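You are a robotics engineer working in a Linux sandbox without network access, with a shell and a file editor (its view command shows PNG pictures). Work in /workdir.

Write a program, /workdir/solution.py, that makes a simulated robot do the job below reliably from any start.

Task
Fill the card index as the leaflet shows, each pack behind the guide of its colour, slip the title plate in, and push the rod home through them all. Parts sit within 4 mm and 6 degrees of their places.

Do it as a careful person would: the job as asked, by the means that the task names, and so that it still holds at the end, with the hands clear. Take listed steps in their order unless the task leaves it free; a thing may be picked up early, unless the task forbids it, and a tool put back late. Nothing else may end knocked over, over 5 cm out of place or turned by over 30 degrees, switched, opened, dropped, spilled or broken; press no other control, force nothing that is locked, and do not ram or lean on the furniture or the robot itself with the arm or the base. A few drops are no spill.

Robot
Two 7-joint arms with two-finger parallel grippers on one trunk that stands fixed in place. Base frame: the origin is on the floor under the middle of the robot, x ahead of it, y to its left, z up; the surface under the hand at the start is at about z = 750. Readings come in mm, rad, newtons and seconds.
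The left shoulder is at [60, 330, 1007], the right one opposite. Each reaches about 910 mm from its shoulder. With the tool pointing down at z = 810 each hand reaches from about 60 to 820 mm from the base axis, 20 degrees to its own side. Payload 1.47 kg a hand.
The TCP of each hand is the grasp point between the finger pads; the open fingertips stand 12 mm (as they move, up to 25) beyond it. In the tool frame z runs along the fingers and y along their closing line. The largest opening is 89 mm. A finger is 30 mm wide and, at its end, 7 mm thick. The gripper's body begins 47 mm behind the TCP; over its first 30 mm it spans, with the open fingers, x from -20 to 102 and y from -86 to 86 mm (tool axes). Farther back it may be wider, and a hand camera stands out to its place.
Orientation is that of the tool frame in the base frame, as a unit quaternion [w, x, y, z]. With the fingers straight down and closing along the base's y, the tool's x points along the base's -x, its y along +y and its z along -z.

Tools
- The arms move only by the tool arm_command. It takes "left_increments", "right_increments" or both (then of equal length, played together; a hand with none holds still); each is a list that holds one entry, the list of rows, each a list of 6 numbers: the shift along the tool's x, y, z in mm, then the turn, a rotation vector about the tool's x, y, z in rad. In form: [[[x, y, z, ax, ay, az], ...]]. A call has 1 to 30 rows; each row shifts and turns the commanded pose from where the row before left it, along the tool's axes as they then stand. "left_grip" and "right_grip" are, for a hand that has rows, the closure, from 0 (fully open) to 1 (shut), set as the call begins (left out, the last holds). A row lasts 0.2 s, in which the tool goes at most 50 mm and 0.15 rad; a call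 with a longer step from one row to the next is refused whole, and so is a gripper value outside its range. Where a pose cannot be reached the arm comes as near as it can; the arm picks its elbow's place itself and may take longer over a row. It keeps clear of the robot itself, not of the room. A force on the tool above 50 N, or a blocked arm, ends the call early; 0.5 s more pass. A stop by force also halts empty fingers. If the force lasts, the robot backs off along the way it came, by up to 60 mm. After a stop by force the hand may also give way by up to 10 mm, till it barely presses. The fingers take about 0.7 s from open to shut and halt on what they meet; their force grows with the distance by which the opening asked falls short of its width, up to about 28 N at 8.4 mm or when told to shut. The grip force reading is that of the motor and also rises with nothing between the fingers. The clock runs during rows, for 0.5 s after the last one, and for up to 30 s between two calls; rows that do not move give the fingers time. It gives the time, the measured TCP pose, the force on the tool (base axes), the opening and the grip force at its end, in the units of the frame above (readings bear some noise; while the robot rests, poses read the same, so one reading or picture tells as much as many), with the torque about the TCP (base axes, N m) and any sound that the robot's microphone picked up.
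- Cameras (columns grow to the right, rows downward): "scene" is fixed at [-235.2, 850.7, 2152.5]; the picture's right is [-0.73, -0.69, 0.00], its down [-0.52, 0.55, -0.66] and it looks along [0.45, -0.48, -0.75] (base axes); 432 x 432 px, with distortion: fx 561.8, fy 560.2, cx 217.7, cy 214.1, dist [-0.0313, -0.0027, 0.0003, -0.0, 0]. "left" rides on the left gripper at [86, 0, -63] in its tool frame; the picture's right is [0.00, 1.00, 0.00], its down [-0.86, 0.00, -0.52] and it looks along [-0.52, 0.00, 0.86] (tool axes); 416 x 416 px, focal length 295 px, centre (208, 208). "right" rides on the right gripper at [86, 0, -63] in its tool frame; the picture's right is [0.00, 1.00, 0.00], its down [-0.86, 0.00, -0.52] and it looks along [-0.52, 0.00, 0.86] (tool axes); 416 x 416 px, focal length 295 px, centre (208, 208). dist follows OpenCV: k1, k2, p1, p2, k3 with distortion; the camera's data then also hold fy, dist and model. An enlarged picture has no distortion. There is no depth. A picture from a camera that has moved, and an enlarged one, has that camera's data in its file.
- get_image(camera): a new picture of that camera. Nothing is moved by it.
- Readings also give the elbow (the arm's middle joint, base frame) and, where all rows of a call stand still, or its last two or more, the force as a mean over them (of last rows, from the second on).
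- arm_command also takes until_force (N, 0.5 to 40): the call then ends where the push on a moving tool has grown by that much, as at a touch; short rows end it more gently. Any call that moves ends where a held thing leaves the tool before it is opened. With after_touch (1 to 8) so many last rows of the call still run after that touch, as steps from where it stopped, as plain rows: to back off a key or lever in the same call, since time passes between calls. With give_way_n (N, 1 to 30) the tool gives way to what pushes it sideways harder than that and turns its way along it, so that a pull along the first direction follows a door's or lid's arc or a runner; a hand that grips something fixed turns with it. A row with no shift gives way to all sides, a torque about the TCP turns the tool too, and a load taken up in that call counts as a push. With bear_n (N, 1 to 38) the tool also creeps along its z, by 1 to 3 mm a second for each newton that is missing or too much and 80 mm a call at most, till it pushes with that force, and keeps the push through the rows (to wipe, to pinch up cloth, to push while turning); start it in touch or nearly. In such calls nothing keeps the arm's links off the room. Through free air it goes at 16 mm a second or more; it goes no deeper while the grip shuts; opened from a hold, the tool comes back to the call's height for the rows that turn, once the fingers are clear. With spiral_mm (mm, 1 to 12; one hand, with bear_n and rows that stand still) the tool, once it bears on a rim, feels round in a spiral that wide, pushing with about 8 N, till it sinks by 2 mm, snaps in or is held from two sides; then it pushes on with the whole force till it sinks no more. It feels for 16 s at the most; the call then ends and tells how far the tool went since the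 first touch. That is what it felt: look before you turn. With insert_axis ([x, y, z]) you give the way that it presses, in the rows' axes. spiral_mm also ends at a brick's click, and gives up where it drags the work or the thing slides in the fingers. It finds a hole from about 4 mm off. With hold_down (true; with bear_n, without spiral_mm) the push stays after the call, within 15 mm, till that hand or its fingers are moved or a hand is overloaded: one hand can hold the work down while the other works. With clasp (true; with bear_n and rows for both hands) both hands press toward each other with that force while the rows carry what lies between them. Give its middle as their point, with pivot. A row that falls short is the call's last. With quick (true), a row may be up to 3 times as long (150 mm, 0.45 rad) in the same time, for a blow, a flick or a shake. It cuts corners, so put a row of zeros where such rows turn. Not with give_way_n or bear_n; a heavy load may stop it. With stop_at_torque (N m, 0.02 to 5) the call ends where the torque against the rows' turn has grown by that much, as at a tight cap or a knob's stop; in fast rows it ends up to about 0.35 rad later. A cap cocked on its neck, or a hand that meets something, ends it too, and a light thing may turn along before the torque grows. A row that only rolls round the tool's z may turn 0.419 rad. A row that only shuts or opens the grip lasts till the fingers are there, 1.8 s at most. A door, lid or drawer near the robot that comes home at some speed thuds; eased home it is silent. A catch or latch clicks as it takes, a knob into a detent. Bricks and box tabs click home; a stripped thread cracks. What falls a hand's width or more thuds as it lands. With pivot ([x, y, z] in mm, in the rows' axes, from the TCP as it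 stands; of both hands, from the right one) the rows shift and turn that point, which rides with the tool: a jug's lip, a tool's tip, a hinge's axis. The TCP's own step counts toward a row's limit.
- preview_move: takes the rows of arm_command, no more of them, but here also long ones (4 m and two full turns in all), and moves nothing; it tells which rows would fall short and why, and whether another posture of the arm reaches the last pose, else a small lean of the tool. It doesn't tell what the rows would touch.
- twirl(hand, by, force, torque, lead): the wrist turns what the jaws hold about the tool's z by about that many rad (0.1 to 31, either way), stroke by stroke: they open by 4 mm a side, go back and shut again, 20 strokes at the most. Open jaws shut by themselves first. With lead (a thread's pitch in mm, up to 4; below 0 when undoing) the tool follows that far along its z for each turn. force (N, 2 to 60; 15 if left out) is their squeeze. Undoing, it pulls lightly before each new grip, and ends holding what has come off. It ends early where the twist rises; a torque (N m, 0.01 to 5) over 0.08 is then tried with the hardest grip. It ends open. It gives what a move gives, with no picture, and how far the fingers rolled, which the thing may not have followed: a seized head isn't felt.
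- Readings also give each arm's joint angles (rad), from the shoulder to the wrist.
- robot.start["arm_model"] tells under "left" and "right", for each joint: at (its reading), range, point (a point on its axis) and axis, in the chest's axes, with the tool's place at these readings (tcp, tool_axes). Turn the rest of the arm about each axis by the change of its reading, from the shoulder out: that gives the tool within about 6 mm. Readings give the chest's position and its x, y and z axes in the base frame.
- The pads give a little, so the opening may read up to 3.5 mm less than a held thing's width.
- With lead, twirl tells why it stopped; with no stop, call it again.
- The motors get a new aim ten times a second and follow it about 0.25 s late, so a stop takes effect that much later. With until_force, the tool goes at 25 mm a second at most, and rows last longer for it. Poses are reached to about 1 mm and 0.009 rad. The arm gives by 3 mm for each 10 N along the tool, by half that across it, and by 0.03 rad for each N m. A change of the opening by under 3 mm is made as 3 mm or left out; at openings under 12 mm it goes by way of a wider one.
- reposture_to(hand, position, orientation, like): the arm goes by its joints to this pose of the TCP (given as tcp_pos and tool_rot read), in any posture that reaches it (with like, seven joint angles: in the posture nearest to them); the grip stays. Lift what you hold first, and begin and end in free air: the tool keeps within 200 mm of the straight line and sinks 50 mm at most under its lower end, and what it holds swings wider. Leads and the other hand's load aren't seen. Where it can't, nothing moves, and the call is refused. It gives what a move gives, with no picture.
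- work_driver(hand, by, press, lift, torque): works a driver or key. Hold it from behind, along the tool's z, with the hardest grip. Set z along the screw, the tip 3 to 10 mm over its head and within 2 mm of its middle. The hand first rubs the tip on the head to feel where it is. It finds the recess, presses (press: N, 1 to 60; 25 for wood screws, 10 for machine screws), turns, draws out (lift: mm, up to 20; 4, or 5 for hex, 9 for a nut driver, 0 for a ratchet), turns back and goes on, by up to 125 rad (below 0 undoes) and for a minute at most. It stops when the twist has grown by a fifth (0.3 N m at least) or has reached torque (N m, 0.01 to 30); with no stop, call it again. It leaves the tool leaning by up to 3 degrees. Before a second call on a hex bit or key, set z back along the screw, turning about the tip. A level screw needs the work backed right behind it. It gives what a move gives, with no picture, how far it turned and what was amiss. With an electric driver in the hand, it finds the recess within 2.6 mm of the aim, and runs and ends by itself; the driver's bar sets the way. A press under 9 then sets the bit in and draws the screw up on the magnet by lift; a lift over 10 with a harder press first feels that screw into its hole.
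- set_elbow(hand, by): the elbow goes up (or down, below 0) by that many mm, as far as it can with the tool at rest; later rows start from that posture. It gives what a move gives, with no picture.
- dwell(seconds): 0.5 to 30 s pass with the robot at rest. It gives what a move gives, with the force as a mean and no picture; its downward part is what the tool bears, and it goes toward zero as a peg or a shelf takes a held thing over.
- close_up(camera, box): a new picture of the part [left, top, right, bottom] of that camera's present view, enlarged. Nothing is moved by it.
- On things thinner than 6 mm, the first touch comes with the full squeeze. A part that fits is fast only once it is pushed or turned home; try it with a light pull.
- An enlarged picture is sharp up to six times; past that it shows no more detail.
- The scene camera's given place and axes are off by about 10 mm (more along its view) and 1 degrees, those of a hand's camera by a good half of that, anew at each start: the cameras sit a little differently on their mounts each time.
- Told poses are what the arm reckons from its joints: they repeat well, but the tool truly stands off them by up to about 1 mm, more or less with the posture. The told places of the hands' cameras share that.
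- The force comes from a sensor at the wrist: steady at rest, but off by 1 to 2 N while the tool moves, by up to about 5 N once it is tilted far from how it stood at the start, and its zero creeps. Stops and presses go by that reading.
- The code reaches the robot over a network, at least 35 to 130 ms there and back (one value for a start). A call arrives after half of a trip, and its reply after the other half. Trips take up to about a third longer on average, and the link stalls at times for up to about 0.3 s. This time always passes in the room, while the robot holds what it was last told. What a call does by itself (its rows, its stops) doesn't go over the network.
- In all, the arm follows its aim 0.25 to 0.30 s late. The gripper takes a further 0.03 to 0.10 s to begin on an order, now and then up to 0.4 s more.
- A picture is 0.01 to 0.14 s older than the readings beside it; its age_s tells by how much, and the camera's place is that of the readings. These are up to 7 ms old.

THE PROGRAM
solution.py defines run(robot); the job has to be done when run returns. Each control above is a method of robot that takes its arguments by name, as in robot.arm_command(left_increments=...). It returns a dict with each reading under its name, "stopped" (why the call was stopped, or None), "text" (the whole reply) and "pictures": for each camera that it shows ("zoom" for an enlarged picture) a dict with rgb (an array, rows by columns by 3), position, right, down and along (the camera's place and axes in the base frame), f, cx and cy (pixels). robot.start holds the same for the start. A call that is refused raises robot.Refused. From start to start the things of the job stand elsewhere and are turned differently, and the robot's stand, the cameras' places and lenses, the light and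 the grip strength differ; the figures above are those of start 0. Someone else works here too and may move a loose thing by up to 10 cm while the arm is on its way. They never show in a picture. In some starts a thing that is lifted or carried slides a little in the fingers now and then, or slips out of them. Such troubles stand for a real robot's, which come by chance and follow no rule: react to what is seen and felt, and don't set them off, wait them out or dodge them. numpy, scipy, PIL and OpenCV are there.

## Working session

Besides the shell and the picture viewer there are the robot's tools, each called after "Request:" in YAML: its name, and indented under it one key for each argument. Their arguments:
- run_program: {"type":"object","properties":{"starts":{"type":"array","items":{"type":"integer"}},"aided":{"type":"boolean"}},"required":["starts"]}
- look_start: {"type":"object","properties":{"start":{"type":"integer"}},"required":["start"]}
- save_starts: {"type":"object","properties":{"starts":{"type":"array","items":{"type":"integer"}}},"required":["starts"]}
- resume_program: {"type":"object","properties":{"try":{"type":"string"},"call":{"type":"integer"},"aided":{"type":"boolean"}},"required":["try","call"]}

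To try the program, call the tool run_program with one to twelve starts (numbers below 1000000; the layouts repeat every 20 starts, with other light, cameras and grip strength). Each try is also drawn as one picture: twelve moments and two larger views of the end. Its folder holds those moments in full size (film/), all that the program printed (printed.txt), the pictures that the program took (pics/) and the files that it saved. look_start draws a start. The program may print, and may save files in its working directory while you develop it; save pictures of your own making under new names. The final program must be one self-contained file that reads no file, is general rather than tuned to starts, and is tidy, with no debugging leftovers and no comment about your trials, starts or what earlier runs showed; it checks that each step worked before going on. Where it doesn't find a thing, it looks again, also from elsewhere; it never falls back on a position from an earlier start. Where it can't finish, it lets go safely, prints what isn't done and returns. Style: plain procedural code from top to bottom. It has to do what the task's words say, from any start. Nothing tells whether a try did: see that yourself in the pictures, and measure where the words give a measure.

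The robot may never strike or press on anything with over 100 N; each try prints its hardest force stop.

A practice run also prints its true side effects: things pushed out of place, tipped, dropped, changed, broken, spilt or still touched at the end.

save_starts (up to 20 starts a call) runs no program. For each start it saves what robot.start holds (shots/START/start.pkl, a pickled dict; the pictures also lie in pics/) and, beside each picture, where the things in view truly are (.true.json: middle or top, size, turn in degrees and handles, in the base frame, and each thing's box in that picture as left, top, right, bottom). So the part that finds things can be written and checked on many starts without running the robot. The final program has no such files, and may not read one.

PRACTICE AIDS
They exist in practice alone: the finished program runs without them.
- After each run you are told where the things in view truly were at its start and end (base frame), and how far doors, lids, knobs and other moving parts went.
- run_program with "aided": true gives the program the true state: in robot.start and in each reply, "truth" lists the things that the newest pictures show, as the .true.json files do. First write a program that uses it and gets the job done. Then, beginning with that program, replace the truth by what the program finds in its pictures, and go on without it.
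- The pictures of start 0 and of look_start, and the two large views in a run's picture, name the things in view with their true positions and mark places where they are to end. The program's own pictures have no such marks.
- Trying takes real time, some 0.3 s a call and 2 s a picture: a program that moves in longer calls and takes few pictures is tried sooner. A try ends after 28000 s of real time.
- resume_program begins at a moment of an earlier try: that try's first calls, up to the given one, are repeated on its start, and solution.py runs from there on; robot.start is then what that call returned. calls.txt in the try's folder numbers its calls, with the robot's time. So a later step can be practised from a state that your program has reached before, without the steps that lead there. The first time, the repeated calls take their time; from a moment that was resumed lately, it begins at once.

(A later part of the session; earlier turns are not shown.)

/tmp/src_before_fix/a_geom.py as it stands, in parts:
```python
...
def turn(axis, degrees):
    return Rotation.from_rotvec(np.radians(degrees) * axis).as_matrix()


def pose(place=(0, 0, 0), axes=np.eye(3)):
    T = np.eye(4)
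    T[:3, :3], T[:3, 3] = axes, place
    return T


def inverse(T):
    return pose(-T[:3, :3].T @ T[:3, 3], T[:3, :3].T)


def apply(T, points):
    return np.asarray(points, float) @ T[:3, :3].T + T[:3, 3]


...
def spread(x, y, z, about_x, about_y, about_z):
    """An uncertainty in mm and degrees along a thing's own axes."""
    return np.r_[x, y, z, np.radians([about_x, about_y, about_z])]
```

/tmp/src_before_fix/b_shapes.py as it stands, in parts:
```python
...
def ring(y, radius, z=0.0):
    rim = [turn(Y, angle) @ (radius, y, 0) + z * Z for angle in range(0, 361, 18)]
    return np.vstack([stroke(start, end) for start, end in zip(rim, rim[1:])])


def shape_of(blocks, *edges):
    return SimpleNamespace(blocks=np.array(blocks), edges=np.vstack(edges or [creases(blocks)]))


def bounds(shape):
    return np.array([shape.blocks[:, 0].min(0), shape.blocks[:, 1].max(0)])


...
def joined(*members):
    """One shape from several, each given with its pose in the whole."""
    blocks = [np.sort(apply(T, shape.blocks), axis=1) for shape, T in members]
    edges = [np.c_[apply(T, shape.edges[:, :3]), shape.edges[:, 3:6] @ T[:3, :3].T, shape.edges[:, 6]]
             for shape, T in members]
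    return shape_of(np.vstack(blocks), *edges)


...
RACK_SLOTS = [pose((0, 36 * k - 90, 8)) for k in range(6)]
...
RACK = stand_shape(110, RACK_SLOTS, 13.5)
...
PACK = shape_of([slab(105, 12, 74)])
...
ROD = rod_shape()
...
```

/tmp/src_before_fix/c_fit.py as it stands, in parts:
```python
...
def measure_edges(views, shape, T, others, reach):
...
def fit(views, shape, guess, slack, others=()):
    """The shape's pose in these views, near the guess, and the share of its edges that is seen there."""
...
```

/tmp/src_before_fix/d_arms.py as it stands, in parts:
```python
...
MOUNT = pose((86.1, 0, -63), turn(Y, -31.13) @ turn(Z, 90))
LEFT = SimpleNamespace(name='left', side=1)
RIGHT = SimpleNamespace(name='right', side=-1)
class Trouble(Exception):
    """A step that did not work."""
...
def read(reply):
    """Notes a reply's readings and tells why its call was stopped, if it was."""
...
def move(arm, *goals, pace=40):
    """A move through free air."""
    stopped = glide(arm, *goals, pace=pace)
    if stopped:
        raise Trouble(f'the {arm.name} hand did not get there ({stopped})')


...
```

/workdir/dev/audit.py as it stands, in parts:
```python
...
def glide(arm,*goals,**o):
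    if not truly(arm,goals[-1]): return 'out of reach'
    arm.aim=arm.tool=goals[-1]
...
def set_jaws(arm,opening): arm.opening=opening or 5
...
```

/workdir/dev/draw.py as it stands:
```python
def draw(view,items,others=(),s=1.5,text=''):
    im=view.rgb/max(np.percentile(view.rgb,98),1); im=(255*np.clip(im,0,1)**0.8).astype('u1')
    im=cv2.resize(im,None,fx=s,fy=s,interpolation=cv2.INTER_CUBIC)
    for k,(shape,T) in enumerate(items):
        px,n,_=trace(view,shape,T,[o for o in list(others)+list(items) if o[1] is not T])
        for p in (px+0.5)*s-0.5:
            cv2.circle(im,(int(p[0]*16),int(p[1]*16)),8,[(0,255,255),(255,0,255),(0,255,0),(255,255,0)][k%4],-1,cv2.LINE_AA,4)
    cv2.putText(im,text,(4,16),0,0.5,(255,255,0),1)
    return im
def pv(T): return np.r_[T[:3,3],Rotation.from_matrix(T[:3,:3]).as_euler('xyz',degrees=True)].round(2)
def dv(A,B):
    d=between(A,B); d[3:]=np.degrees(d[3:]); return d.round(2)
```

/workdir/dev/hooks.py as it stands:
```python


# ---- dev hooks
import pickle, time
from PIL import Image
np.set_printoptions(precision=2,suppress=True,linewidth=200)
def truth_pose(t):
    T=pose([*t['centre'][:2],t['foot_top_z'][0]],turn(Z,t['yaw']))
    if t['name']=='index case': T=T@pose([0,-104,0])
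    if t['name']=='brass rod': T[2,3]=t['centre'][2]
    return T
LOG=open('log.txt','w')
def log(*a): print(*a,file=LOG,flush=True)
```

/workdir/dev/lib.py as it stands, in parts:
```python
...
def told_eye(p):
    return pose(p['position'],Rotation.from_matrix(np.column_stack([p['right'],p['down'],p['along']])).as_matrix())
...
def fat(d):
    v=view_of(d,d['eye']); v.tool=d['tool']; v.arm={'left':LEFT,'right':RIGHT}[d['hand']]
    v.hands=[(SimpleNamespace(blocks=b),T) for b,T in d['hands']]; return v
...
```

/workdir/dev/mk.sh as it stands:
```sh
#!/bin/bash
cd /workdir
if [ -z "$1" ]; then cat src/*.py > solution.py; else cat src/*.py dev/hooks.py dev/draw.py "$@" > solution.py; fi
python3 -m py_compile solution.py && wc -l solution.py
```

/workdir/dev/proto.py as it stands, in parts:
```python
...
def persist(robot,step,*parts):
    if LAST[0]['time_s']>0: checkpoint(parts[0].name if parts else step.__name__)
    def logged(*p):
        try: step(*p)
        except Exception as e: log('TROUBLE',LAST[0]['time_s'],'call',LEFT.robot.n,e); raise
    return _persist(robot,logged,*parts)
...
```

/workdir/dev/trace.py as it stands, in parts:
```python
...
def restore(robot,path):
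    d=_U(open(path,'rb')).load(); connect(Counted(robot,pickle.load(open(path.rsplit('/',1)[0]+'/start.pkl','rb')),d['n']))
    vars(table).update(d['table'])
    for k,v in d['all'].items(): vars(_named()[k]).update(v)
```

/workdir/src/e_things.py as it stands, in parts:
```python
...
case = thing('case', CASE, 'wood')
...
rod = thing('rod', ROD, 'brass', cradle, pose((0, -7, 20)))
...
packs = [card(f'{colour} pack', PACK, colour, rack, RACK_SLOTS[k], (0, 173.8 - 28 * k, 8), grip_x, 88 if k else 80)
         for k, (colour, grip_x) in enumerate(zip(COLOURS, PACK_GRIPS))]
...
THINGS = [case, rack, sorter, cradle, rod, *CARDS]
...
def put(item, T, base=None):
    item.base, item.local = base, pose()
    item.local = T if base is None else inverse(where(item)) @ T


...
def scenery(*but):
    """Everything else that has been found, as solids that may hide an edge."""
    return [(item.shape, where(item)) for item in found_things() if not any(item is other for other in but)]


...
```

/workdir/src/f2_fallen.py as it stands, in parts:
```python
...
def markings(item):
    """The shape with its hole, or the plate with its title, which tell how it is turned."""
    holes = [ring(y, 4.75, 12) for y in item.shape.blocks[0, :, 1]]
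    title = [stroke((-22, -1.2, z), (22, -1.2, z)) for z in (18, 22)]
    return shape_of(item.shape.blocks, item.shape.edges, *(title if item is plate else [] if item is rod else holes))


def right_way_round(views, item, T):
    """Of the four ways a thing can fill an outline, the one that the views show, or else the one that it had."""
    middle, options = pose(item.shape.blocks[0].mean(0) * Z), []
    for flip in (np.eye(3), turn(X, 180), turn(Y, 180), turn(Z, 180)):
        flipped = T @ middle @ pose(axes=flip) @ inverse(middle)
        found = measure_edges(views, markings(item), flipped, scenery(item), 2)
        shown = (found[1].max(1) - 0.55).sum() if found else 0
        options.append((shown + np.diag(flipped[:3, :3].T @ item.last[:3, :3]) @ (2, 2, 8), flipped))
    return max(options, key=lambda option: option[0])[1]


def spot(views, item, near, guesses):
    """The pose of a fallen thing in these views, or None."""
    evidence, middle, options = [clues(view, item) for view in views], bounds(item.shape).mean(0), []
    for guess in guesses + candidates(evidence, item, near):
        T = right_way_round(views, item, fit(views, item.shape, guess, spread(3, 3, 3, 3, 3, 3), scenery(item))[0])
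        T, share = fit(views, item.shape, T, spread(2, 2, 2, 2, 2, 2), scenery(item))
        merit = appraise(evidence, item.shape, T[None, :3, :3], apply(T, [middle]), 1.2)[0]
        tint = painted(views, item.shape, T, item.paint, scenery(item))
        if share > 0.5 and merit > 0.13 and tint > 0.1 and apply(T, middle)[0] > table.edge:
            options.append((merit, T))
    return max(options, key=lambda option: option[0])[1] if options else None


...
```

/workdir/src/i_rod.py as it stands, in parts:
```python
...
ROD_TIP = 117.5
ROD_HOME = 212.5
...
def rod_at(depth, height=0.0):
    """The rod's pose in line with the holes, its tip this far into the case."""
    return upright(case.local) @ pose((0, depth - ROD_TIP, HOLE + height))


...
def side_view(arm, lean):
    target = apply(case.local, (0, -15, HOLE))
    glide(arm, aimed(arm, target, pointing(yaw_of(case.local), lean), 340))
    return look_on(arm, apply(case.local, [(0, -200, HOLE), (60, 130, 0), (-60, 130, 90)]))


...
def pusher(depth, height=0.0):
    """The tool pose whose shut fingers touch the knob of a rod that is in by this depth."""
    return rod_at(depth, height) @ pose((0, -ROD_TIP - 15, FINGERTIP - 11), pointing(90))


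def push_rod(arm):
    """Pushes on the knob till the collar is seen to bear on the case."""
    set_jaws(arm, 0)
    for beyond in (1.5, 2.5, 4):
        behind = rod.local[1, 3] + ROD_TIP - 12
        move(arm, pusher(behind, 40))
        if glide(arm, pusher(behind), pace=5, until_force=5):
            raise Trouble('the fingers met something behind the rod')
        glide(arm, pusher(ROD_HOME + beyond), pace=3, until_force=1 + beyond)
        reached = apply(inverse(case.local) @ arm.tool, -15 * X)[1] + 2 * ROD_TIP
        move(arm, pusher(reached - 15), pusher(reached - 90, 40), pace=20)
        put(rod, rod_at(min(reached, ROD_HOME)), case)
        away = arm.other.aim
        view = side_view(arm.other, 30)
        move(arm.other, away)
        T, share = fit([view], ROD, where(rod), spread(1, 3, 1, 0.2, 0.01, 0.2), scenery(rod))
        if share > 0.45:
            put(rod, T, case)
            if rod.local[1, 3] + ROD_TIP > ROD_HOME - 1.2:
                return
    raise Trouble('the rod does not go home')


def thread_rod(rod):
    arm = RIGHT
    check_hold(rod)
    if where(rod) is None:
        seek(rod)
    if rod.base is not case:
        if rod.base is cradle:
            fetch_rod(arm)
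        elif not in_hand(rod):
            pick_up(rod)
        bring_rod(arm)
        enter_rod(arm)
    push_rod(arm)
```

```bash
cd /workdir && grep -h -c "until_force': 2.5" runs/0[34]*/log.txt | sort | uniq -c; grep -H -E "until_force': (3.5|2.5)" runs/0[34]*/log.txt | awk '{print $1, $8,$9,$10,$11,$12,$13,$NF}' | sed 's/runs\///; s/\/log.txt://' | tail -60 | paste - - 
```

```text
     33 0
     28 1
030_start212 2.5} miss [71.65 0.64 -0.28 -0.11 True	030_start212 3.5} miss [ 1.65 -0.33 1.22 False
039_start218 2.5} miss [ 0.02 0.98 1.54 True	039_start220 2.5} miss [-0.02 0.24 -0.8 -0.11 True
039_start221 2.5} miss [-1.21 0.01 0.08 -0.23 False	040_start300 2.5} miss [1.11 0.2 0.07 0. True
040_start301 2.5} miss [ 1.08 0.23 1.28 True	040_start302 2.5} miss [ 0.43 0.91 1.32 True
040_start303 2.5} miss [ 0.52 0.71 -0.44 True	040_start304 2.5} miss [ 0.65 0.58 0.72 True
040_start305 2.5} miss [ 0.99 -0.97 0.32 True	040_start307 2.5} miss [ 0.38 -0.23 0.49 True
043_start211 2.5} miss [ 0.54 -0.45 1.03 True	043_start300 2.5} miss [71.25 0.96 -0.29 -0.11 True
043_start300 3.5} miss [ 1.55 -0.08 0.11 False	043_start304 2.5} miss [ 0.73 0.3 -1.02 True
043_start306 2.5} miss [0.78 0.42 0.45 0.11 True	043_start308 2.5} miss [ 0.8 -0.08 0.08 True
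043_start309 2.5} miss [ 0.44 -0.29 0.63 True	043_start310 2.5} miss [ 0.26 0.41 0.82 True
045_start311 2.5} miss [ 0.85 0.89 0.05 True	045_start312 2.5} miss [ 0.93 0.47 0.92 True
045_start313 2.5} miss [ 0.67 0.98 -0.6 True	045_start314 2.5} miss [ 0.34 -0.11 0.46 True
045_start315 2.5} miss [ 0.89 0.98 0.56 True	045_start316 2.5} miss [ 0.4 0.96 0.69 True
045_start317 2.5} miss [ 1.23 0.41 0.73 True	045_start318 2.5} miss [ 0.74 -0.04 0.83 True
047_start502 2.5} miss [ 0.11 0.67 0.54 False	047_start519 2.5} miss [ 1.4 0.87 0.86 True
```

```bash
cd /workdir && cat dev/collect2.py; echo ----; cat dev/lib.py | head -40; echo ----; cat dev/t31.py | head -30; ls -la dev/falls.pkl; grep -h "REC seek" runs/0{39,40,43,45,47}*/log.txt | cut -c1-100 | wc -l
```

```text
def truths():
    out={}
    for cam in ('left','right','scene'):
        for t in LEFT.robot.get_image(camera=cam)['truth']: out[t['name'],tuple(t['centre'])]=t
    return list(out.values())
def run(robot):
    global DRAW
    DRAW=False
    connect(Counted(robot))
    for arm in (RIGHT,LEFT): rest(arm)
    views=overview(); TR=truths()
    scene=robot.get_image(camera='scene')['pictures']['scene']
    def named(n): return sorted([truth_pose(t) for t in TR if t['name']==n],key=lambda T:T[1,3])
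    case.local=named('index case')[0]
    try:
        for arm in (RIGHT,LEFT): calibrate(arm); log('mount',dv(MOUNT,arm.mount),pv(case.local))
    except Trouble as e: print(e)
    pickle.dump(dict(views=[slim(v) for v in views],mounts={a.name:a.mount for a in (LEFT,RIGHT)},truth=TR,scene=scene,cal=[slim(v) for v in VIEWS[4:]]),open('overview.pkl','wb'))
----
import glob, pickle, json, time, sys
from PIL import Image
for _f in sorted(glob.glob('/workdir/src/*.py')):
    exec(compile(open(_f).read(),_f,'exec'))
exec(open('/workdir/dev/draw.py').read())
def told_eye(p):
    return pose(p['position'],Rotation.from_matrix(np.column_stack([p['right'],p['down'],p['along']])).as_matrix())
def truth_pose(t):
    T=pose([*t['centre'][:2],t['foot_top_z'][0]],turn(Z,t['yaw']))
    if t['name']=='index case': T=T@pose([0,-104,0])
    if t['name']=='brass rod': T[2,3]=t['centre'][2]
    return T
def sheet(ims,cols,out='/workdir/v/a.png'):
    ims=list(ims)
    while len(ims)%cols: ims.append(ims[0]*0)
    Image.fromarray(np.vstack([np.hstack(ims[i:i+cols]) for i in range(0,len(ims),cols)])).save(out)
np.set_printoptions(precision=2,suppress=True,linewidth=170)
def fat(d):
    v=view_of(d,d['eye']); v.tool=d['tool']; v.arm={'left':LEFT,'right':RIGHT}[d['hand']]
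    v.hands=[(SimpleNamespace(blocks=b),T) for b,T in d['hands']]; return v
def refine(shape,samples,minw=15,prior=3.0,mirror=True):
    """samples: (views, T, others, slack). Offsets of each model line, with all poses free."""
    E=shape.edges; ax=abs(E[:,3:6]).argmax(1); P=E[:,:3].copy(); sg=np.ones((len(E),3))
    if mirror: sg[:,0]=np.where(P[:,0]<0,-1,1); sg[ax==0,0]=0; P[:,0]=abs(P[:,0])
    P[np.arange(len(E)),ax]=0
    keys,gid=np.unique(np.c_[ax,P.round(1)],axis=0,return_inverse=True); G=len(keys)
    rows=[]
    for views,T,others,slack in samples:
        T,q=fit(views,shape,T,slack,others)
        if q<0.45: continue
        A=[]
        for v in views:
            rays=E[:,:3]-apply(inverse(T),v.eye[:3,3]); sl=np.linalg.norm(np.cross(E[:,3:6],rays/np.linalg.norm(rays,axis=1,keepdims=True)),axis=1)
            keep=unhidden(v,apply(T,E[:,:3]),[(shape,T),*others])&(sl>0.2)
            px,n,g=trace(v,shape,T,others)
            if len(px)!=keep.sum() or not len(px): continue
            pk,off=edge_peaks(v,px,n,np.arange(-5,5.1,.5)); A.append((g,pk,off,gid[keep],sg[keep]))
        if A: rows.append(([np.concatenate(c) for c in zip(*A)],slack))
    D=np.zeros((G,3)); steps=np.zeros((len(rows),6))
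    for width in (2,1.5,1.2,1,.8,.7,.7):
----
exec(open('/workdir/dev/lib.py').read())
im=np.array(Image.open('/workdir/runs/046_start519/pics/015_left.png').convert('RGB'))
v=view_of(dict(rgb=im,f=294.7,cx=208,cy=208),MOUNT)
ys,zs=np.meshgrid(np.arange(20,90,.125),np.arange(20,-45,-.125))
out=[]
for x in (15,0):
    P=np.dstack([np.full_like(ys,x),ys,zs]); a=sample(im.astype('f4'),project(v,P)[0]); a=(255*(a/255)**.5).astype('u1').copy()
    for b in hand_shape(88.8).blocks:
        cv2.rectangle(a,(int((b[0,1]-20)*8),int((20-b[0,2])*8)),(int((b[1,1]-20)*8),int((20-b[1,2])*8)),(255,0,0),1)
    out.append(a)
sheet(out[:1],1,'/workdir/v/finger.png')
-rw-r--r-- 1 agent agent 5468 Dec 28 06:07 dev/falls.pkl
68
```

```bash
cd /workdir && grep -n "def pv" -A2 dev/*.py | head; cat > dev/mkflip.py <<'E'
exec(open('/workdir/dev/lib.py').read())
import re,os
def unpv(v): return pose(v[:3],Rotation.from_euler('xyz',v[3:],degrees=True).as_matrix())
named={t.name:t for t in THINGS+[LEFT,RIGHT]}
class U(pickle.Unpickler):
    def persistent_load(s,k): return MOUNT if k=='MOUNT' else named[k]
def vec(s): return np.array(s.split(),float)
out=[]
for d in sorted(glob.glob('/workdir/runs/0[345]*/')):
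    if not os.path.exists(d+'log.txt') or int(d.split('/')[-2][:3])<39 or int(d.split('/')[-2][:3])>50: continue
    L=open(d+'log.txt').read().split('\n')
    if not any('REC seek' in l for l in L): continue
    V=[]; f=open(d+'views.pks','rb')
    try:
        while 1: V.append(pickle.load(f))
    except EOFError: pass
    F=None; cp=None; stands={}; n=8; start=0
    for l in L:
        m=re.match(r'== (.*) call (\d+)',l)
        if m: cp=d+f'cp{m[2]}.pkl'
        m=re.match(r'  fit \d+ (case|rack|sorter) ([lr]{5,}) (\S+) .* at \[(.*)\]',l)
        if m:
            n=len(m[2])
            if float(m[3])>.5: stands[m[1]]=unpv(vec(m[4]))
        m=re.match(r'REC seek (.*?) \[(.*?)\]',l)
        if m and m[1]!='rod' and os.path.exists(cp):
            st=U(open(cp,'rb')).load()
            for k,v in st['all'].items():
                for a in ('base','local'):
                    if a in v: setattr(named[k],a,v[a])
            for k,T in stands.items(): named[k].local=T
            item=named[m[1]]; T=unpv(vec(m[2])); item.base=None; item.local=T
            F=F or [fat(v) for v in V]
            others=scenery(item); mid=apply(T,bounds(item.shape).mean(0))
            tgt=np.r_[np.clip(mid[:2],(400,-330),(750,330)),790]
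            sc=[]
            for v in F:
                ok=abs(np.linalg.norm(v.eye[:3,3]-tgt)-300)<15 and v.f>330
                r=measure_edges([v],item.shape,T,others,1) if ok else None
                sc.append(r[1].max(1).mean() if r else 0)
            sc=np.convolve(sc,np.ones(n//2),'full')[:len(F)]; i=int(sc.argmax())+1
            print(d[-13:],m[1],n,i,round(sc.max()/(n//2),2),T[2,:3].round(1))
            if sc.max()/(n//2)>.45: out.append(dict(run=d[-13:],name=m[1],T=T,others=others,views=V[i-n:i]))
pickle.dump(out,open('/workdir/dev/flips.pkl','wb')); print(len(out))
E
OMP_NUM_THREADS=1 python dev/mkflip.py | tail -70 | paste - - 
```

```text
dev/draw.py:10:def pv(T): return np.r_[T[:3,3],Rotation.from_matrix(T[:3,:3]).as_euler('xyz',degrees=True)].round(2)
dev/draw.py-11-def dv(A,B):
dev/draw.py-12-    d=between(A,B); d[3:]=np.degrees(d[3:]); return d.round(2)
039_start218/ pink pack 8 66 0.89 [ 0. -1. -0.]	039_start218/ pink guide 8 86 0.92 [ 0.  -0.1  1. ]
039_start218/ blue guide 8 109 0.95 [-0.2  1.   0.2]	039_start218/ title plate 8 157 0.96 [-0. -1. -0.]
039_start218/ title plate 8 165 0.94 [-0. -1.  0.]	039_start218/ title plate 8 174 0.96 [-0. -1.  0.]
039_start219/ orange guide 8 39 0.94 [0.2 1.  0.1]	039_start219/ blue pack 8 91 0.97 [0.5 0.9 0.1]
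039_start219/ blue guide 8 111 0.93 [0.2 1.  0.2]	039_start219/ blue guide 8 120 0.93 [0.1 1.  0.2]
039_start219/ blue guide 8 129 0.93 [-0.   0.9  0.4]	039_start219/ title plate 8 214 0.8 [-0. -1.  0.]
039_start220/ blue pack 8 74 0.92 [-0.  0.  1.]	039_start220/ blue guide 8 94 0.93 [-0.3  1.  -0. ]
039_start220/ yellow guide 8 121 0.82 [-0. -0.  1.]	039_start220/ title plate 8 163 0.95 [-0. -1. -0.]
039_start220/ title plate 8 179 0.94 [-0. -1. -0.]	039_start221/ green guide 8 53 0.91 [ 0. -1. -0.]
039_start221/ blue guide 8 94 0.94 [-0.  -0.8  0.7]	039_start221/ yellow pack 8 114 0.9 [ 1.  0. -0.]
039_start221/ title plate 8 163 0.95 [0. 0. 1.]	039_start222/ back stop 8 25 0.95 [-0.  1.  0.]
039_start222/ orange guide 8 52 0.96 [ 0.1  1.  -0.3]	039_start222/ orange guide 8 60 0.95 [-0.  1. -0.]
039_start222/ green guide 8 87 0.92 [ 0.5 -0.8  0.4]	039_start222/ yellow pack 8 135 0.95 [-0. -0.  1.]
039_start222/ grey pack 8 158 0.93 [-0.  0.  1.]	039_start222/ title plate 8 189 0.96 [-0.  -1.  -0.1]
039_start223/ orange pack 8 34 0.92 [ 0.  -0.5  0.9]	039_start223/ green pack 8 57 0.95 [-0.5  0.   0.9]
039_start223/ green guide 8 73 0.92 [-0.1  1.  -0.2]	039_start223/ green guide 8 90 0.92 [ 0.  1. -0.]
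039_start223/ green guide 8 99 0.9 [-0.  1.  0.]	039_start223/ green guide 8 108 0.92 [ 0.  1. -0.]
039_start223/ green guide 8 116 0.92 [ 0.  1. -0.]	039_start223/ yellow guide 8 171 0.94 [-0.8 -0.6 -0. ]
039_start223/ title plate 8 217 0.9 [ 0.  1. -0.]	039_start223/ title plate 8 225 0.94 [-0.  1.  0.]
039_start223/ title plate 8 233 0.91 [0. 1. 0.]	039_start223/ title plate 8 241 0.95 [-0.  1.  0.]
039_start223/ title plate 8 249 0.93 [-0.  1. -0.]	039_start223/ title plate 8 257 0.97 [-0.  1. -0.]
039_start223/ title plate 8 265 0.96 [-0.  1.  0.]	039_start223/ title plate 8 273 0.96 [0. 1. 0.]
040_start300/ green pack 8 58 0.94 [0. 0. 1.]	040_start306/ orange guide 8 39 0.91 [-0. -0.  1.]
040_start306/ grey guide 8 123 0.73 [-0.   0.9  0.5]	040_start306/ grey guide 8 123 0.71 [-0.   1.   0.2]
043_start300/ grey guide 8 109 0.85 [-0.  0.  1.]	043_start304/ pink pack 8 1 0.0 [0. 0. 1.]
043_start306/ green pack 8 46 0.91 [0. 1. 0.]	043_start306/ green pack 8 57 0.91 [-0. -1.  0.]
043_start306/ pink pack 8 99 0.42 [ 0. -0.  1.]	043_start306/ pink guide 8 99 0.87 [ 0.5 -0.4  0.8]
043_start308/ orange pack 8 38 0.94 [-0.  0.  1.]	043_start308/ pink pack 8 1 0.0 [0. 0. 1.]
043_start308/ blue guide 8 102 0.85 [-0. -0.  1.]	043_start309/ pink pack 8 1 0.0 [-0.  0.  1.]
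043_start310/ pink pack 8 1 0.0 [-0. -0.  1.]	045_start314/ orange guide 8 39 0.95 [ 0. -0.  1.]
045_start314/ green pack 8 1 0.0 [-0.  0.  1.]	045_start317/ grey guide 8 109 0.82 [-0. -0.  1.]
047_start502/ back stop 8 1 0.0 [0. 0. 1.]	047_start519/ orange pack 8 32 0.96 [ 0. -0.  1.]
047_start519/ green pack 8 1 0.0 [-0.  0.  1.]	050_start519/ back stop 8 8 0.95 [-0. -1.  0.]
050_start519/ back stop 8 16 0.92 [-0. -1.  0.]	59
```

```bash
cd /workdir && cat > dev/t32.py <<'E'
exec(open('/workdir/dev/lib.py').read())
D=pickle.load(open('/workdir/dev/flips.pkl','rb')); named={t.name:t for t in THINGS}
if not any(d['run']=='535' for d in D):
    V=[]
    for n in '263_left 266_left 269_left 272_left 277_zoom 281_zoom 285_zoom 288_zoom'.split():
        j=json.load(open(f'/workdir/runs/056_start535/pics/{n}.json')); V.append(dict(rgb=np.array(Image.open(f'/workdir/runs/056_start535/pics/{n}.png').convert('RGB')),f=j['f'],cx=j['cx'],cy=j['cy'],eye=told_eye(j),tool=None,hand='left',hands=[]))
    R=pose((457,380.5,750),turn(Z,-21)); 
    for k in range(6): packs[k].local=RACK_SLOTS[k]
    sh=joined((RACK,pose()),*[(PACK,RACK_SLOTS[k]) for k in (0,1,3,4,5)])
    for v in V:
        T,q=fit([fat(v)],sh,R,spread(5,5,5,1,1,1)); v['eye']=R@inverse(T)@v['eye']; print(round(q,2),end=' ')
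    oth=[(RACK,R)]+[(PACK,R@RACK_SLOTS[k]) for k in (0,1,3,5)]
    T,q=fit([fat(v) for v in V],PACK,R@RACK_SLOTS[4],spread(2,2,2,2,2,2),oth); print(q)
    D.append(dict(run='535',name='green pack',T=T,others=oth,views=V)); pickle.dump(D,open('/workdir/dev/flips.pkl','wb'))
def rings(item,x): return shape_of(item.shape.blocks,*[ring(y,4.75,12)+np.r_[x,np.zeros(6)] for y in item.shape.blocks[0,:,1]])
def pk(V,sh,T,o):
    f=measure_edges(V,sh,T,o,2); return f[1].max(1) if f else np.zeros(0)
for d in D:
    item=named[d['name']]
    if item.shape is not PACK and item is not stop: continue
    V=[fat(v) for v in d['views']]; mid=pose(item.shape.blocks[0].mean(0)*Z); s=f"{d['run']:14}{d['name']:12}"
    for fl in (np.eye(3),turn(X,180)):
        T=d['T']@mid@pose(axes=fl)@inverse(mid)
        r=[pk(V,rings(item,x),T,d['others']) for x in (0,-13,13)]
        s+=f" | n {len(r[0]):3d} "+' '.join(f'{a.mean():.2f}' if len(a) else ' -  ' for a in r)+f" old {(r[0]-.55).sum():5.0f}"
    print(s)
E
OMP_NUM_THREADS=1 python dev/t32.py
```

```text
0.72 0.78 0.75 0.71 0.66 0.71 0.72 0.64 0.8005241129149646
039_start218/ pink pack    | n 160 0.97 0.16 0.12 old    68 | n 160 0.18 0.71 0.10 old   -60
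039_start219/ blue pack    | n 160 0.99 0.27 0.24 old    70 | n 120 0.50 0.20 0.70 old    -6
039_start220/ blue pack    | n 111 0.97 0.65 0.72 old    46 | n 154 0.56 0.64 0.62 old     1
039_start221/ yellow pack  | n 149 0.93 0.56 0.43 old    56 | n 155 0.56 0.62 0.47 old     1
039_start222/ back stop    | n 160 0.95 0.14 0.15 old    64 | n 160 0.10 0.08 0.12 old   -72
039_start222/ yellow pack  | n  64 0.99 0.98 0.98 old    28 | n 156 0.59 0.65 0.57 old     6
039_start222/ grey pack    | n 152 0.98 0.54 0.48 old    66 | n 154 0.51 0.69 0.49 old    -6
039_start223/ orange pack  | n 160 0.97 0.21 0.20 old    68 | n 160 0.18 0.75 0.16 old   -59
039_start223/ green pack   | n 152 0.95 0.62 0.67 old    61 | n 156 0.74 0.83 0.62 old    30
040_start300/ green pack   | n 112 0.92 0.71 0.70 old    42 | n 152 0.73 0.87 0.64 old    28
043_start306/ green pack   | n 160 0.99 0.11 0.18 old    70 | n 160 0.42 0.11 0.74 old   -21
043_start306/ green pack   | n 160 0.99 0.12 0.12 old    70 | n 160 0.41 0.76 0.11 old   -23
043_start308/ orange pack  | n 153 0.96 0.65 0.66 old    63 | n 154 0.40 0.71 0.54 old   -23
047_start519/ orange pack  | n  36 0.99 0.98 0.99 old    16 | n 156 0.58 0.78 0.65 old     5
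050_start519/ back stop    | n 160 0.97 0.27 0.23 old    68 | n 160 0.13 0.13 0.15 old   -67
050_start519/ back stop    | n 140 0.95 0.23 0.27 old    56 | n 140 0.16 0.14 0.14 old   -55
535           green pack   | n  42 0.97 0.96 0.97 old    18 | n 154 0.78 0.89 0.71 old    36
```

```bash
cd /workdir && cat > dev/t33.py <<'E'
exec(open('/workdir/dev/lib.py').read())
D=pickle.load(open('/workdir/dev/flips.pkl','rb')); named={t.name:t for t in THINGS}
for d in D:
    item=named[d['name']]
    V=[fat(v) for v in d['views']]; mid=pose(item.shape.blocks[0].mean(0)*Z); s=f"{d['run'][:13]:14}{d['name']:13}{d['T'][2,2]:4.1f}"
    for sub in (V,V[:4]):
      P=[]
      for fl in (np.eye(3),turn(X,180),turn(Y,180),turn(Z,180)):
        f=measure_edges(sub,markings(item),d['T']@mid@pose(axes=fl)@inverse(mid),d['others'],2); P.append(f[1].max(1) if f else np.zeros(0))
      for th in (.55,.85):
        sc=np.array([(p-th).sum() for p in P]); sym=item.shape is PACK or item is stop
        s+=f" {sc[0]-sc[1:3].max():5.0f}"+('      ' if sym else f"/{sc[0]-sc[3]:4.0f} ")
      s+=' |'
    print(s)
E
OMP_NUM_THREADS=1 python dev/t33.py
```

```text
039_start218/ pink pack    -0.0   127         127       |    57          57       |
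039_start218/ pink guide    1.0   230/ 107    221/ 111  |    89/  30     83/  33  |
039_start218/ blue guide    0.2   389/ 162    395/ 162  |   180/  75    184/  75  |
039_start218/ title plate  -0.0     0/  93      0/  25  |     0/  49      0/  15  |
039_start218/ title plate   0.0     0/  99      0/  27  |     0/  53      0/  17  |
039_start218/ title plate   0.0     0/  97     -0/  25  |     0/  53      0/  17  |
039_start219/ orange guide  0.1   437/ 311    435/ 312  |   204/ 139    203/ 139  |
039_start219/ blue pack     0.1    76          64       |    28          22       |
039_start219/ blue guide    0.2   433/ 160    429/ 160  |   197/  61    197/  61  |
039_start219/ blue guide    0.2   446/ 166    439/ 166  |   214/  72    213/  72  |
039_start219/ blue guide    0.4   435/ 193    431/ 193  |   215/  86    211/  86  |
039_start219/ title plate   0.0     0/  80     -0/  16  |     0/  41      0/  13  |
039_start220/ blue pack     1.0    45          58       |     5          16       |
039_start220/ blue guide   -0.0   376/ 187    377/ 187  |   154/  83    152/  83  |
039_start220/ yellow guide  1.0   196/ 267    183/ 257  |    92/ 127     85/ 122  |
039_start220/ title plate  -0.0     0/  96      0/  24  |     0/  52     -0/  16  |
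039_start220/ title plate  -0.0     0/  98     -0/  26  |     0/  52      0/  16  |
039_start221/ green guide  -0.0   434/ 292    435/ 290  |   218/ 138    218/ 136  |
039_start221/ blue guide    0.7   295/ 107    236/ 108  |   139/  45    108/  45  |
039_start221/ yellow pack  -0.0    55          57       |    18          20       |
039_start221/ title plate   1.0     0/  54      0/  44  |     0/  26      0/  17  |
039_start222/ back stop     0.0   136         136       |    73          73       |
039_start222/ orange guide -0.3   274/ 246    255/ 245  |   127/ 113    115/ 112  |
039_start222/ orange guide -0.0   261/ 280    222/ 279  |   127/ 138    107/ 137  |
039_start222/ green guide   0.4   355/ 159    341/ 157  |   162/  62    161/  62  |
039_start222/ yellow pack   1.0    22          49       |     2          16       |
039_start222/ grey pack     1.0    72          73       |    22          22       |
039_start222/ title plate  -0.1     0/  86      0/  14  |     0/  53      0/  17  |
039_start223/ orange pack   0.9   127         127       |    58          58       |
039_start223/ green pack    0.9    30          32       |     9           9       |
039_start223/ green guide  -0.2   287/ 252    292/ 252  |   117/ 124    119/ 124  |
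039_start223/ green guide  -0.0   356/ 305    319/ 302  |   173/ 151    155/ 150  |
039_start223/ green guide   0.0   328/ 301    288/ 300  |   161/ 150    141/ 151  |
039_start223/ green guide  -0.0   305/ 301    259/ 300  |   153/ 151    130/ 151  |
039_start223/ green guide  -0.0   403/ 295    388/ 292  |   199/ 152    189/ 151  |
039_start223/ yellow guide -0.0   277/ 183    271/ 183  |    96/  50     95/  50  |
039_start223/ title plate  -0.0     0/ 110      0/ 182  |     0/  54      0/  90  |
039_start223/ title plate   0.0     0/ 110     -0/ 182  |    -0/  55      0/  91  |
039_start223/ title plate   0.0     0/ 103      0/ 174  |    -0/  49      0/  85  |
039_start223/ title plate   0.0     0/ 108      0/ 180  |     0/  54      0/  90  |
039_start223/ title plate  -0.0     0/ 109     -0/ 181  |    -0/  53      0/  89  |
039_start223/ title plate  -0.0     0/ 108      0/ 180  |     0/  52      0/  88  |
039_start223/ title plate   0.0    -0/ 102      0/ 173  |     0/  49      0/  85  |
039_start223/ title plate   0.0     0/ 101      0/ 173  |     0/  47     -0/  83  |
040_start300/ green pack    1.0    14          26       |     2           8       |
040_start306/ orange guide  1.0    81/ 139     73/ 149  |    28/  52     24/  56  |
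040_start306/ grey guide    0.5   111/   4    123/   8  |    51/   3     54/   6  |
040_start306/ grey guide    0.2   134/   2    138/   3  |    67/  -1     68/  -1  |
043_start300/ grey guide    1.0   181/ 217    186/ 205  |    78/  93     80/  87  |
043_start306/ green pack    0.0    91          91       |    38          38       |
043_start306/ green pack    0.0    92          92       |    38          38       |
043_start306/ pink guide    0.8   250/ 119    239/ 119  |   115/  49    109/  51  |
043_start308/ orange pack   1.0    86          86       |    26          26       |
043_start308/ blue guide    1.0   124/ 150    115/ 150  |    49/  68     46/  69  |
045_start314/ orange guide  1.0   134/ 217    134/ 224  |    47/  85     47/  90  |
045_start317/ grey guide    1.0   189/ 239    178/ 229  |    79/ 101     75/  97  |
047_start519/ orange pack   1.0    11          47       |    -0          18       |
050_start519/ back stop     0.0   134         134       |    67          67       |
050_start519/ back stop     0.0   110         110       |    66          66       |
535           green pack    1.0   -18          16       |   -15           2       |
```

```bash
cd /workdir && python - <<'E'
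p='src/f2_fallen.py'; s=open(p).read()
old=s[s.index('def right_way_round'):s.index('def spot(')]
new='''def right_way_round(views, item, T):
    """Of the four ways a thing can fill an outline, the one that the views show, or else the one that it had.

    A hole counts only if its rim is very plain, since print can pass for a faint one."""
    middle, plain, options = pose(item.shape.blocks[0].mean(0) * Z), 0.55 if item is plate else 0.85, []
    for flip in (np.eye(3), turn(X, 180), turn(Y, 180), turn(Z, 180)):
        flipped = T @ middle @ pose(axes=flip) @ inverse(middle)
        found = measure_edges(views, markings(item), flipped, scenery(item), 2)
        shown = (found[1].max(1) - plain).sum() if found else 0
        options.append((shown + np.diag(flipped[:3, :3].T @ item.last[:3, :3]) @ (2, 2, 15), flipped))
    return max(options, key=lambda option: option[0])[1]


'''
open(p,'w').write(s.replace(old,new))
p='src/i_rod.py'; s=open(p).read()
old=s[s.index('def push_rod'):s.index('def thread_rod')]
new='''def push_rod(arm):
    """Pushes on the knob, too gently to shift the case, till the collar is seen to bear on it.

    The knob's weight can raise the tip against a hole's rim, so a further push begins by nudging the knob up."""
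    set_jaws(arm, 0)
    for attempt in range(3):
        depth = rod.local[1, 3] + ROD_TIP
        move(arm, pusher(depth - 12, 40))
        if glide(arm, pusher(depth - 12), pace=5, until_force=5):
            raise Trouble('the fingers met something behind the rod')
        if attempt > 0:
            move(arm, pusher(depth, -2), pusher(depth + 2 + attempt, 3), pusher(depth - 4), pace=2)
        glide(arm, pusher(ROD_HOME + 1.5), pace=3, until_force=2.5)
        reached = apply(inverse(case.local) @ arm.tool, -15 * X)[1] + 2 * ROD_TIP
        move(arm, pusher(reached - 15), pusher(reached - 90, 40), pace=20)
        away = arm.other.aim
        view = side_view(arm.other, 30)
        move(arm.other, away)
        T, share = fit([view], ROD, rod_at(min(reached, ROD_HOME)), spread(1, 3, 1, 0.2, 0.01, 0.2), scenery(rod))
        if share > 0.45:
            put(rod, T, case)
            if rod.local[1, 3] + ROD_TIP > ROD_HOME - 1.2:
                return
    raise Trouble('the rod does not go home')


'''
open(p,'w').write(s.replace(old,new))
E
for r in 043_start300 030_start212; do grep -n "== rod" runs/$r/log.txt; grep -A7 "until_force': 2.5" runs/$r/log.txt | cut -c1-170; t=$(grep "until_force': 2.5" runs/$r/log.txt | awk '{print $2}'); awk -v t=$t '$2>t-16 && $2<t+12' runs/$r/calls.txt | tr '\n' '|'; echo; done; cat dev/proto.py | head -40
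```

```text
374:== rod call 642 t 1029.9
  glide 1114.3 right {'pace': 3, 'until_force': 2.5} miss [71.25  0.96 -0.29 -0.11 -0.34  0.21] F [-0.1 -0.1 -0.4] w 0.0 True
  fit 178 case l 0.65 d [-0.23  0.29 -0.86 -0.1  -0.19 -0.15] at [469.54  -1.37 750.55  -0.2   -0.17 -90.28]
  fit 179 rod l 0.63 d [-1.03  2.76 -1.98  0.14  0.   -0.07] at [497.21  -0.64 769.42   0.14   0.   -90.2 ]
  glide 1126.3 right {'pace': 5, 'until_force': 5} miss [ 0.27 -0.56 -0.19 -0.   -0.23 -0.02] F [0.5 0.3 0. ] w 0.0 False
  glide 1132.8 right {'pace': 3, 'until_force': 3.5} miss [ 1.55 -0.08  0.11 -0.   -0.23 -0.02] F [ 0.   0.3 -0.3] w 0.0 False
  fit 180 case l 0.63 d [-0.81  0.2  -0.7  -0.02 -0.17 -0.16] at [469.45  -0.8  750.71  -0.12  -0.16 -90.29]
  fit 181 rod l 0.63 d [-0.26  0.4  -0.42  0.03  0.   -0.02] at [564.65  -1.56 770.99   0.03   0.   -90.16]
== clear_away call 698 t 1140.0
678 1099.6 s arm_command|679 1103.6 s arm_command|680 1104.9 s arm_command|681 1106.4 s arm_command|682 1107.6 s arm_command|683 1109.1 s arm_command|684 1111.6 s arm_command|685 1114.3 s arm_command|686 1116.4 s arm_command|687 1118.3 s arm_command|688 1119.4 s dwell|689 1119.5 s close_up|690 1121.5 s arm_command|691 1123.9 s arm_command|
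  glide 1533.2 right {'pace': 3, 'until_force': 2.5} miss [71.65  0.64 -0.28 -0.11 -0.    0.11] F [ 0.2  0.2 -0.6] w 0.0 True
  fit 268 case l 0.68 d [ 0.54  0.8  -0.66  0.02 -0.11 -0.28] at [479.85  14.1  750.56  -0.    -0.02 -89.83]
  fit 269 rod l 0.63 d [-0.31  3.03 -0.75  0.05  0.   -0.02] at [506.91  15.16 770.48   0.05   0.   -89.56]
  glide 1544.5 right {'pace': 5, 'until_force': 5} miss [ 0.51  0.01  0.92 -0.    0.   -0.23] F [ 0.2  0.  -0.6] w 0.0 False
  glide 1551.0 right {'pace': 3, 'until_force': 3.5} miss [ 1.65 -0.33  1.22 -0.    0.11  0.11] F [-1.5 -0.2 -0.6] w 0.0 False
  fit 270 case l 0.69 d [-2.2   0.99 -0.31  0.15  0.06 -0.17] at [480.02  16.83 750.92   0.12   0.15 -89.71]
  fit 271 rod l 0.63 d [ 0.23  0.53  0.42 -0.03 -0.    0.01] at [574.58  15.15 771.64  -0.03   0.   -89.53]
== clear_away call 976 t 1558.1
956 1518.4 s arm_command|957 1522.5 s arm_command|958 1523.7 s arm_command|959 1525.2 s arm_command|960 1526.5 s arm_command|961 1527.9 s arm_command|962 1530.4 s arm_command|963 1533.2 s arm_command|964 1535.2 s arm_command|965 1537.1 s arm_command|966 1538.2 s dwell|967 1538.3 s close_up|968 1540.3 s arm_command|969 1541.8 s arm_command|970 1544.5 s arm_command|
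_persist=persist; _run=run
def persist(robot,step,*parts):
    if LAST[0]['time_s']>0: checkpoint(parts[0].name if parts else step.__name__)
    def logged(*p):
        try: step(*p)
        except Exception as e: log('TROUBLE',LAST[0]['time_s'],'call',LEFT.robot.n,e); raise
    return _persist(robot,logged,*parts)
def run(robot):
    _run(Counted(robot))
    import resource; log('MEM',resource.getrusage(0).ru_maxrss//1024)

RESUME=None
def resume(robot,path,steps):
    restore(robot,path); read(robot.start)
    for s in steps:
        if not persist(LEFT.robot,*s): break
```

```bash
cd /workdir && cat > /tmp/x.py <<'E'
def run(robot):
    global glide
    restore(robot,'/workdir/runs/043_start300/cp642.pkl'); read(robot.start)
    LEFT.aim,RIGHT.aim=LEFT.tool,RIGHT.tool
    put(rod,rod_at(128),case)
    g=glide; n=[0]
    def glide(arm,*a,**k):
        if k.get('until_force')==2.5 and not n[0]:
            n[0]=1; a=(pusher(150),); k=dict(pace=1,until_force=1.2)
        r=g(arm,*a,**k)
        if arm is RIGHT: log('   at',round(apply(inverse(case.local) @ arm.tool, -15 * X)[1] + 2 * ROD_TIP,1),arm.force)
        return r
    persist(LEFT.robot,thread_rod,rod)
E
dev/mk.sh dev/trace.py dev/proto.py dev/rec.py /tmp/x.py
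```

```text
1893 solution.py
```

Request:
resume_program:
  try: "043_start300"
  call: 681

```text
start 300: the program ran to its end; ended at 1161 s after 27 calls; force stops 0; side effects: none; picture: runs/057_start300/film.png
truly, at the start (base frame, mm): index case middle [610.0, 67.0, 794.0], turned 104.0 degrees; index pack middle [492.0, 299.0, 795.0], turned -2.0 degrees; tab guide middle [558.0, -321.0, 805.0], turned 17.0 degrees; index pack middle [487.0, 191.0, 795.0], turned -2.0 degrees; tab guide middle [529.0, -230.0, 805.0], turned 17.0 degrees; index pack middle [494.0, 371.0, 795.0], turned -2.0 degrees; tab guide middle [568.0, -352.0, 805.0], turned 17.0 degrees; index pack middle [489.0, 227.0, 795.0], turned -2.0 degrees; tab guide middle [520.0, -199.0, 805.0], turned 17.0 degrees; index pack middle [493.0, 335.0, 795.0], turned -2.0 degrees; tab guide middle [549.0, -291.0, 805.0], turned 17.0 degrees; index pack middle [490.0, 263.0, 795.0], turned -2.0 degrees; tab guide middle [539.0, -260.0, 805.0], turned 17.0 degrees; back stop middle [662.0, 247.0, 785.0], turned -39.0 degrees; title plate middle [510.0, -169.0, 778.0], turned 17.0 degrees; brass rod middle [752.0, -264.0, 770.0], turned -21.0 degrees
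truly, at the end (base frame, mm): index case middle [573.0, -1.0, 794.0], turned -90.0 degrees; index pack middle [504.0, -1.0, 795.0], turned -90.0 degrees; tab guide middle [489.0, 0.0, 805.0], turned -90.0 degrees; index pack middle [531.0, -1.0, 795.0], turned -90.0 degrees; tab guide middle [517.0, -1.0, 805.0], turned -90.0 degrees; index pack middle [559.0, -1.0, 795.0], turned -90.0 degrees; tab guide middle [545.0, 0.0, 805.0], turned -90.0 degrees; index pack middle [588.0, -2.0, 795.0], turned -90.0 degrees; tab guide middle [573.0, 0.0, 805.0], turned -90.0 degrees; index pack middle [616.0, -1.0, 795.0], turned -90.0 degrees; tab guide middle [602.0, -1.0, 805.0], turned -90.0 degrees; index pack middle [643.0, 0.0, 795.0], turned -90.0 degrees; tab guide middle [630.0, -1.0, 805.0], turned -90.0 degrees; back stop middle [663.0, -1.0, 793.0], turned -90.0 degrees; title plate middle [468.0, 0.0, 819.0], turned -90.0 degrees; brass rod middle [565.0, 0.0, 769.0], turned -90.0 degrees
```

```bash
cd /workdir && cut -c1-190 runs/057_start300/log.txt
```

```text
== rod call 642 t 1106.4
  jaws 1107.6 right 0 0.0 22.1 F [0.1 0.3 0.1]
   at 116.0 [0.  0.2 0. ]
  glide 1111.5 right {'pace': 5, 'until_force': 5} miss [-0.08  0.8  -0.09  0.11 -0.   -0.02] F [0.6 0.2 0.1] w 0.0 False
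   at 116.0 [0.6 0.2 0.1]
  STOP 1115.6 stopped in row 17 (right hand): the force on the tool changed by as much as was asked; the commanded pose now lies on the row's line, as far along as 
  glide 1115.6 right {'pace': 1, 'until_force': 1.2} miss [18.85  0.93 -0.19  0.11 -0.11  0.1 ] F [-0.1  0.  -0.3] w 0.0 True
   at 131.1 [-0.1  0.  -0.3]
   at 40.2 [0.2 0.  0. ]
  fit 001 case l 0.65 d [-0.86  0.4  -0.58 -0.13 -0.17 -0.07] at [469.65  -0.75 750.82  -0.22  -0.16 -90.21]
  fit 002 rod l 0.58 d [-1.27  0.26 -2.24  0.2   0.   -0.11] at [483.11  -0.37 769.17   0.2    0.   -90.24]
   at 119.7 [ 0.2  0.1 -0.1]
  glide 1126.5 right {'pace': 5, 'until_force': 5} miss [ 0.67  0.4   0.51 -0.   -0.23 -0.13] F [ 0.1  0.4 -0.5] w 0.0 False
   at 118.6 [ 0.1  0.4 -0.5]
   at 126.7 [0.6 0.4 0. ]
  STOP 1132.3 stopped in row 7 (right hand): the force on the tool changed by as much as was asked; the commanded pose now lies on the row's line, as far along as t
  glide 1132.3 right {'pace': 3, 'until_force': 2.5} miss [71.45  0.26  0.11  0.34  0.11 -0.02] F [ 0.2  0.  -0.1] w 0.0 True
   at 142.5 [ 0.2  0.  -0.1]
   at 52.0 [ 0.3  0.  -0.4]
  fit 003 case l 0.64 d [-1.11 -0.02 -0.65 -0.1  -0.15 -0.14] at [469.23  -0.49 750.75  -0.19  -0.13 -90.27]
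  fit 004 rod l 0.61 d [-1.06  3.12 -2.07  0.13 -0.   -0.06] at [497.37  -0.61 769.34   0.13   0.   -90.19]
   at 133.3 [0.1 0.  0. ]
  glide 1143.5 right {'pace': 5, 'until_force': 5} miss [ 0.34  0.04  0.31  0.34  0.11 -0.25] F [ 0.  -0.2  0.4] w 0.0 False
   at 133.2 [ 0.  -0.2  0.4]
   at 141.6 [0.1 0.3 0. ]
  glide 1153.5 right {'pace': 3, 'until_force': 2.5} miss [ 0.65 -0.18  0.31  0.23  0.11 -0.25] F [-0.3  0.2  0.2] w 0.0 False
   at 213.3 [-0.3  0.2  0.2]
   at 123.2 [ 0.3 -0.1  0. ]
  fit 005 case l 0.65 d [-0.52  0.14 -0.74 -0.02 -0.16 -0.13] at [469.39  -1.09 750.67  -0.11  -0.15 -90.27]
  fit 006 rod l 0.66 d [-0.52  0.22 -0.92  0.07  0.   -0.04] at [564.47  -1.3  770.48   0.07   0.   -90.17]
```

```bash
cd /workdir && dev/mk.sh; awk 'length>120{print FILENAME": "FNR}' solution.py; cp solution.py /tmp/final_058.py; diff <(cat src/*.py) solution.py && echo same
```

```text
1747 solution.py
same
```

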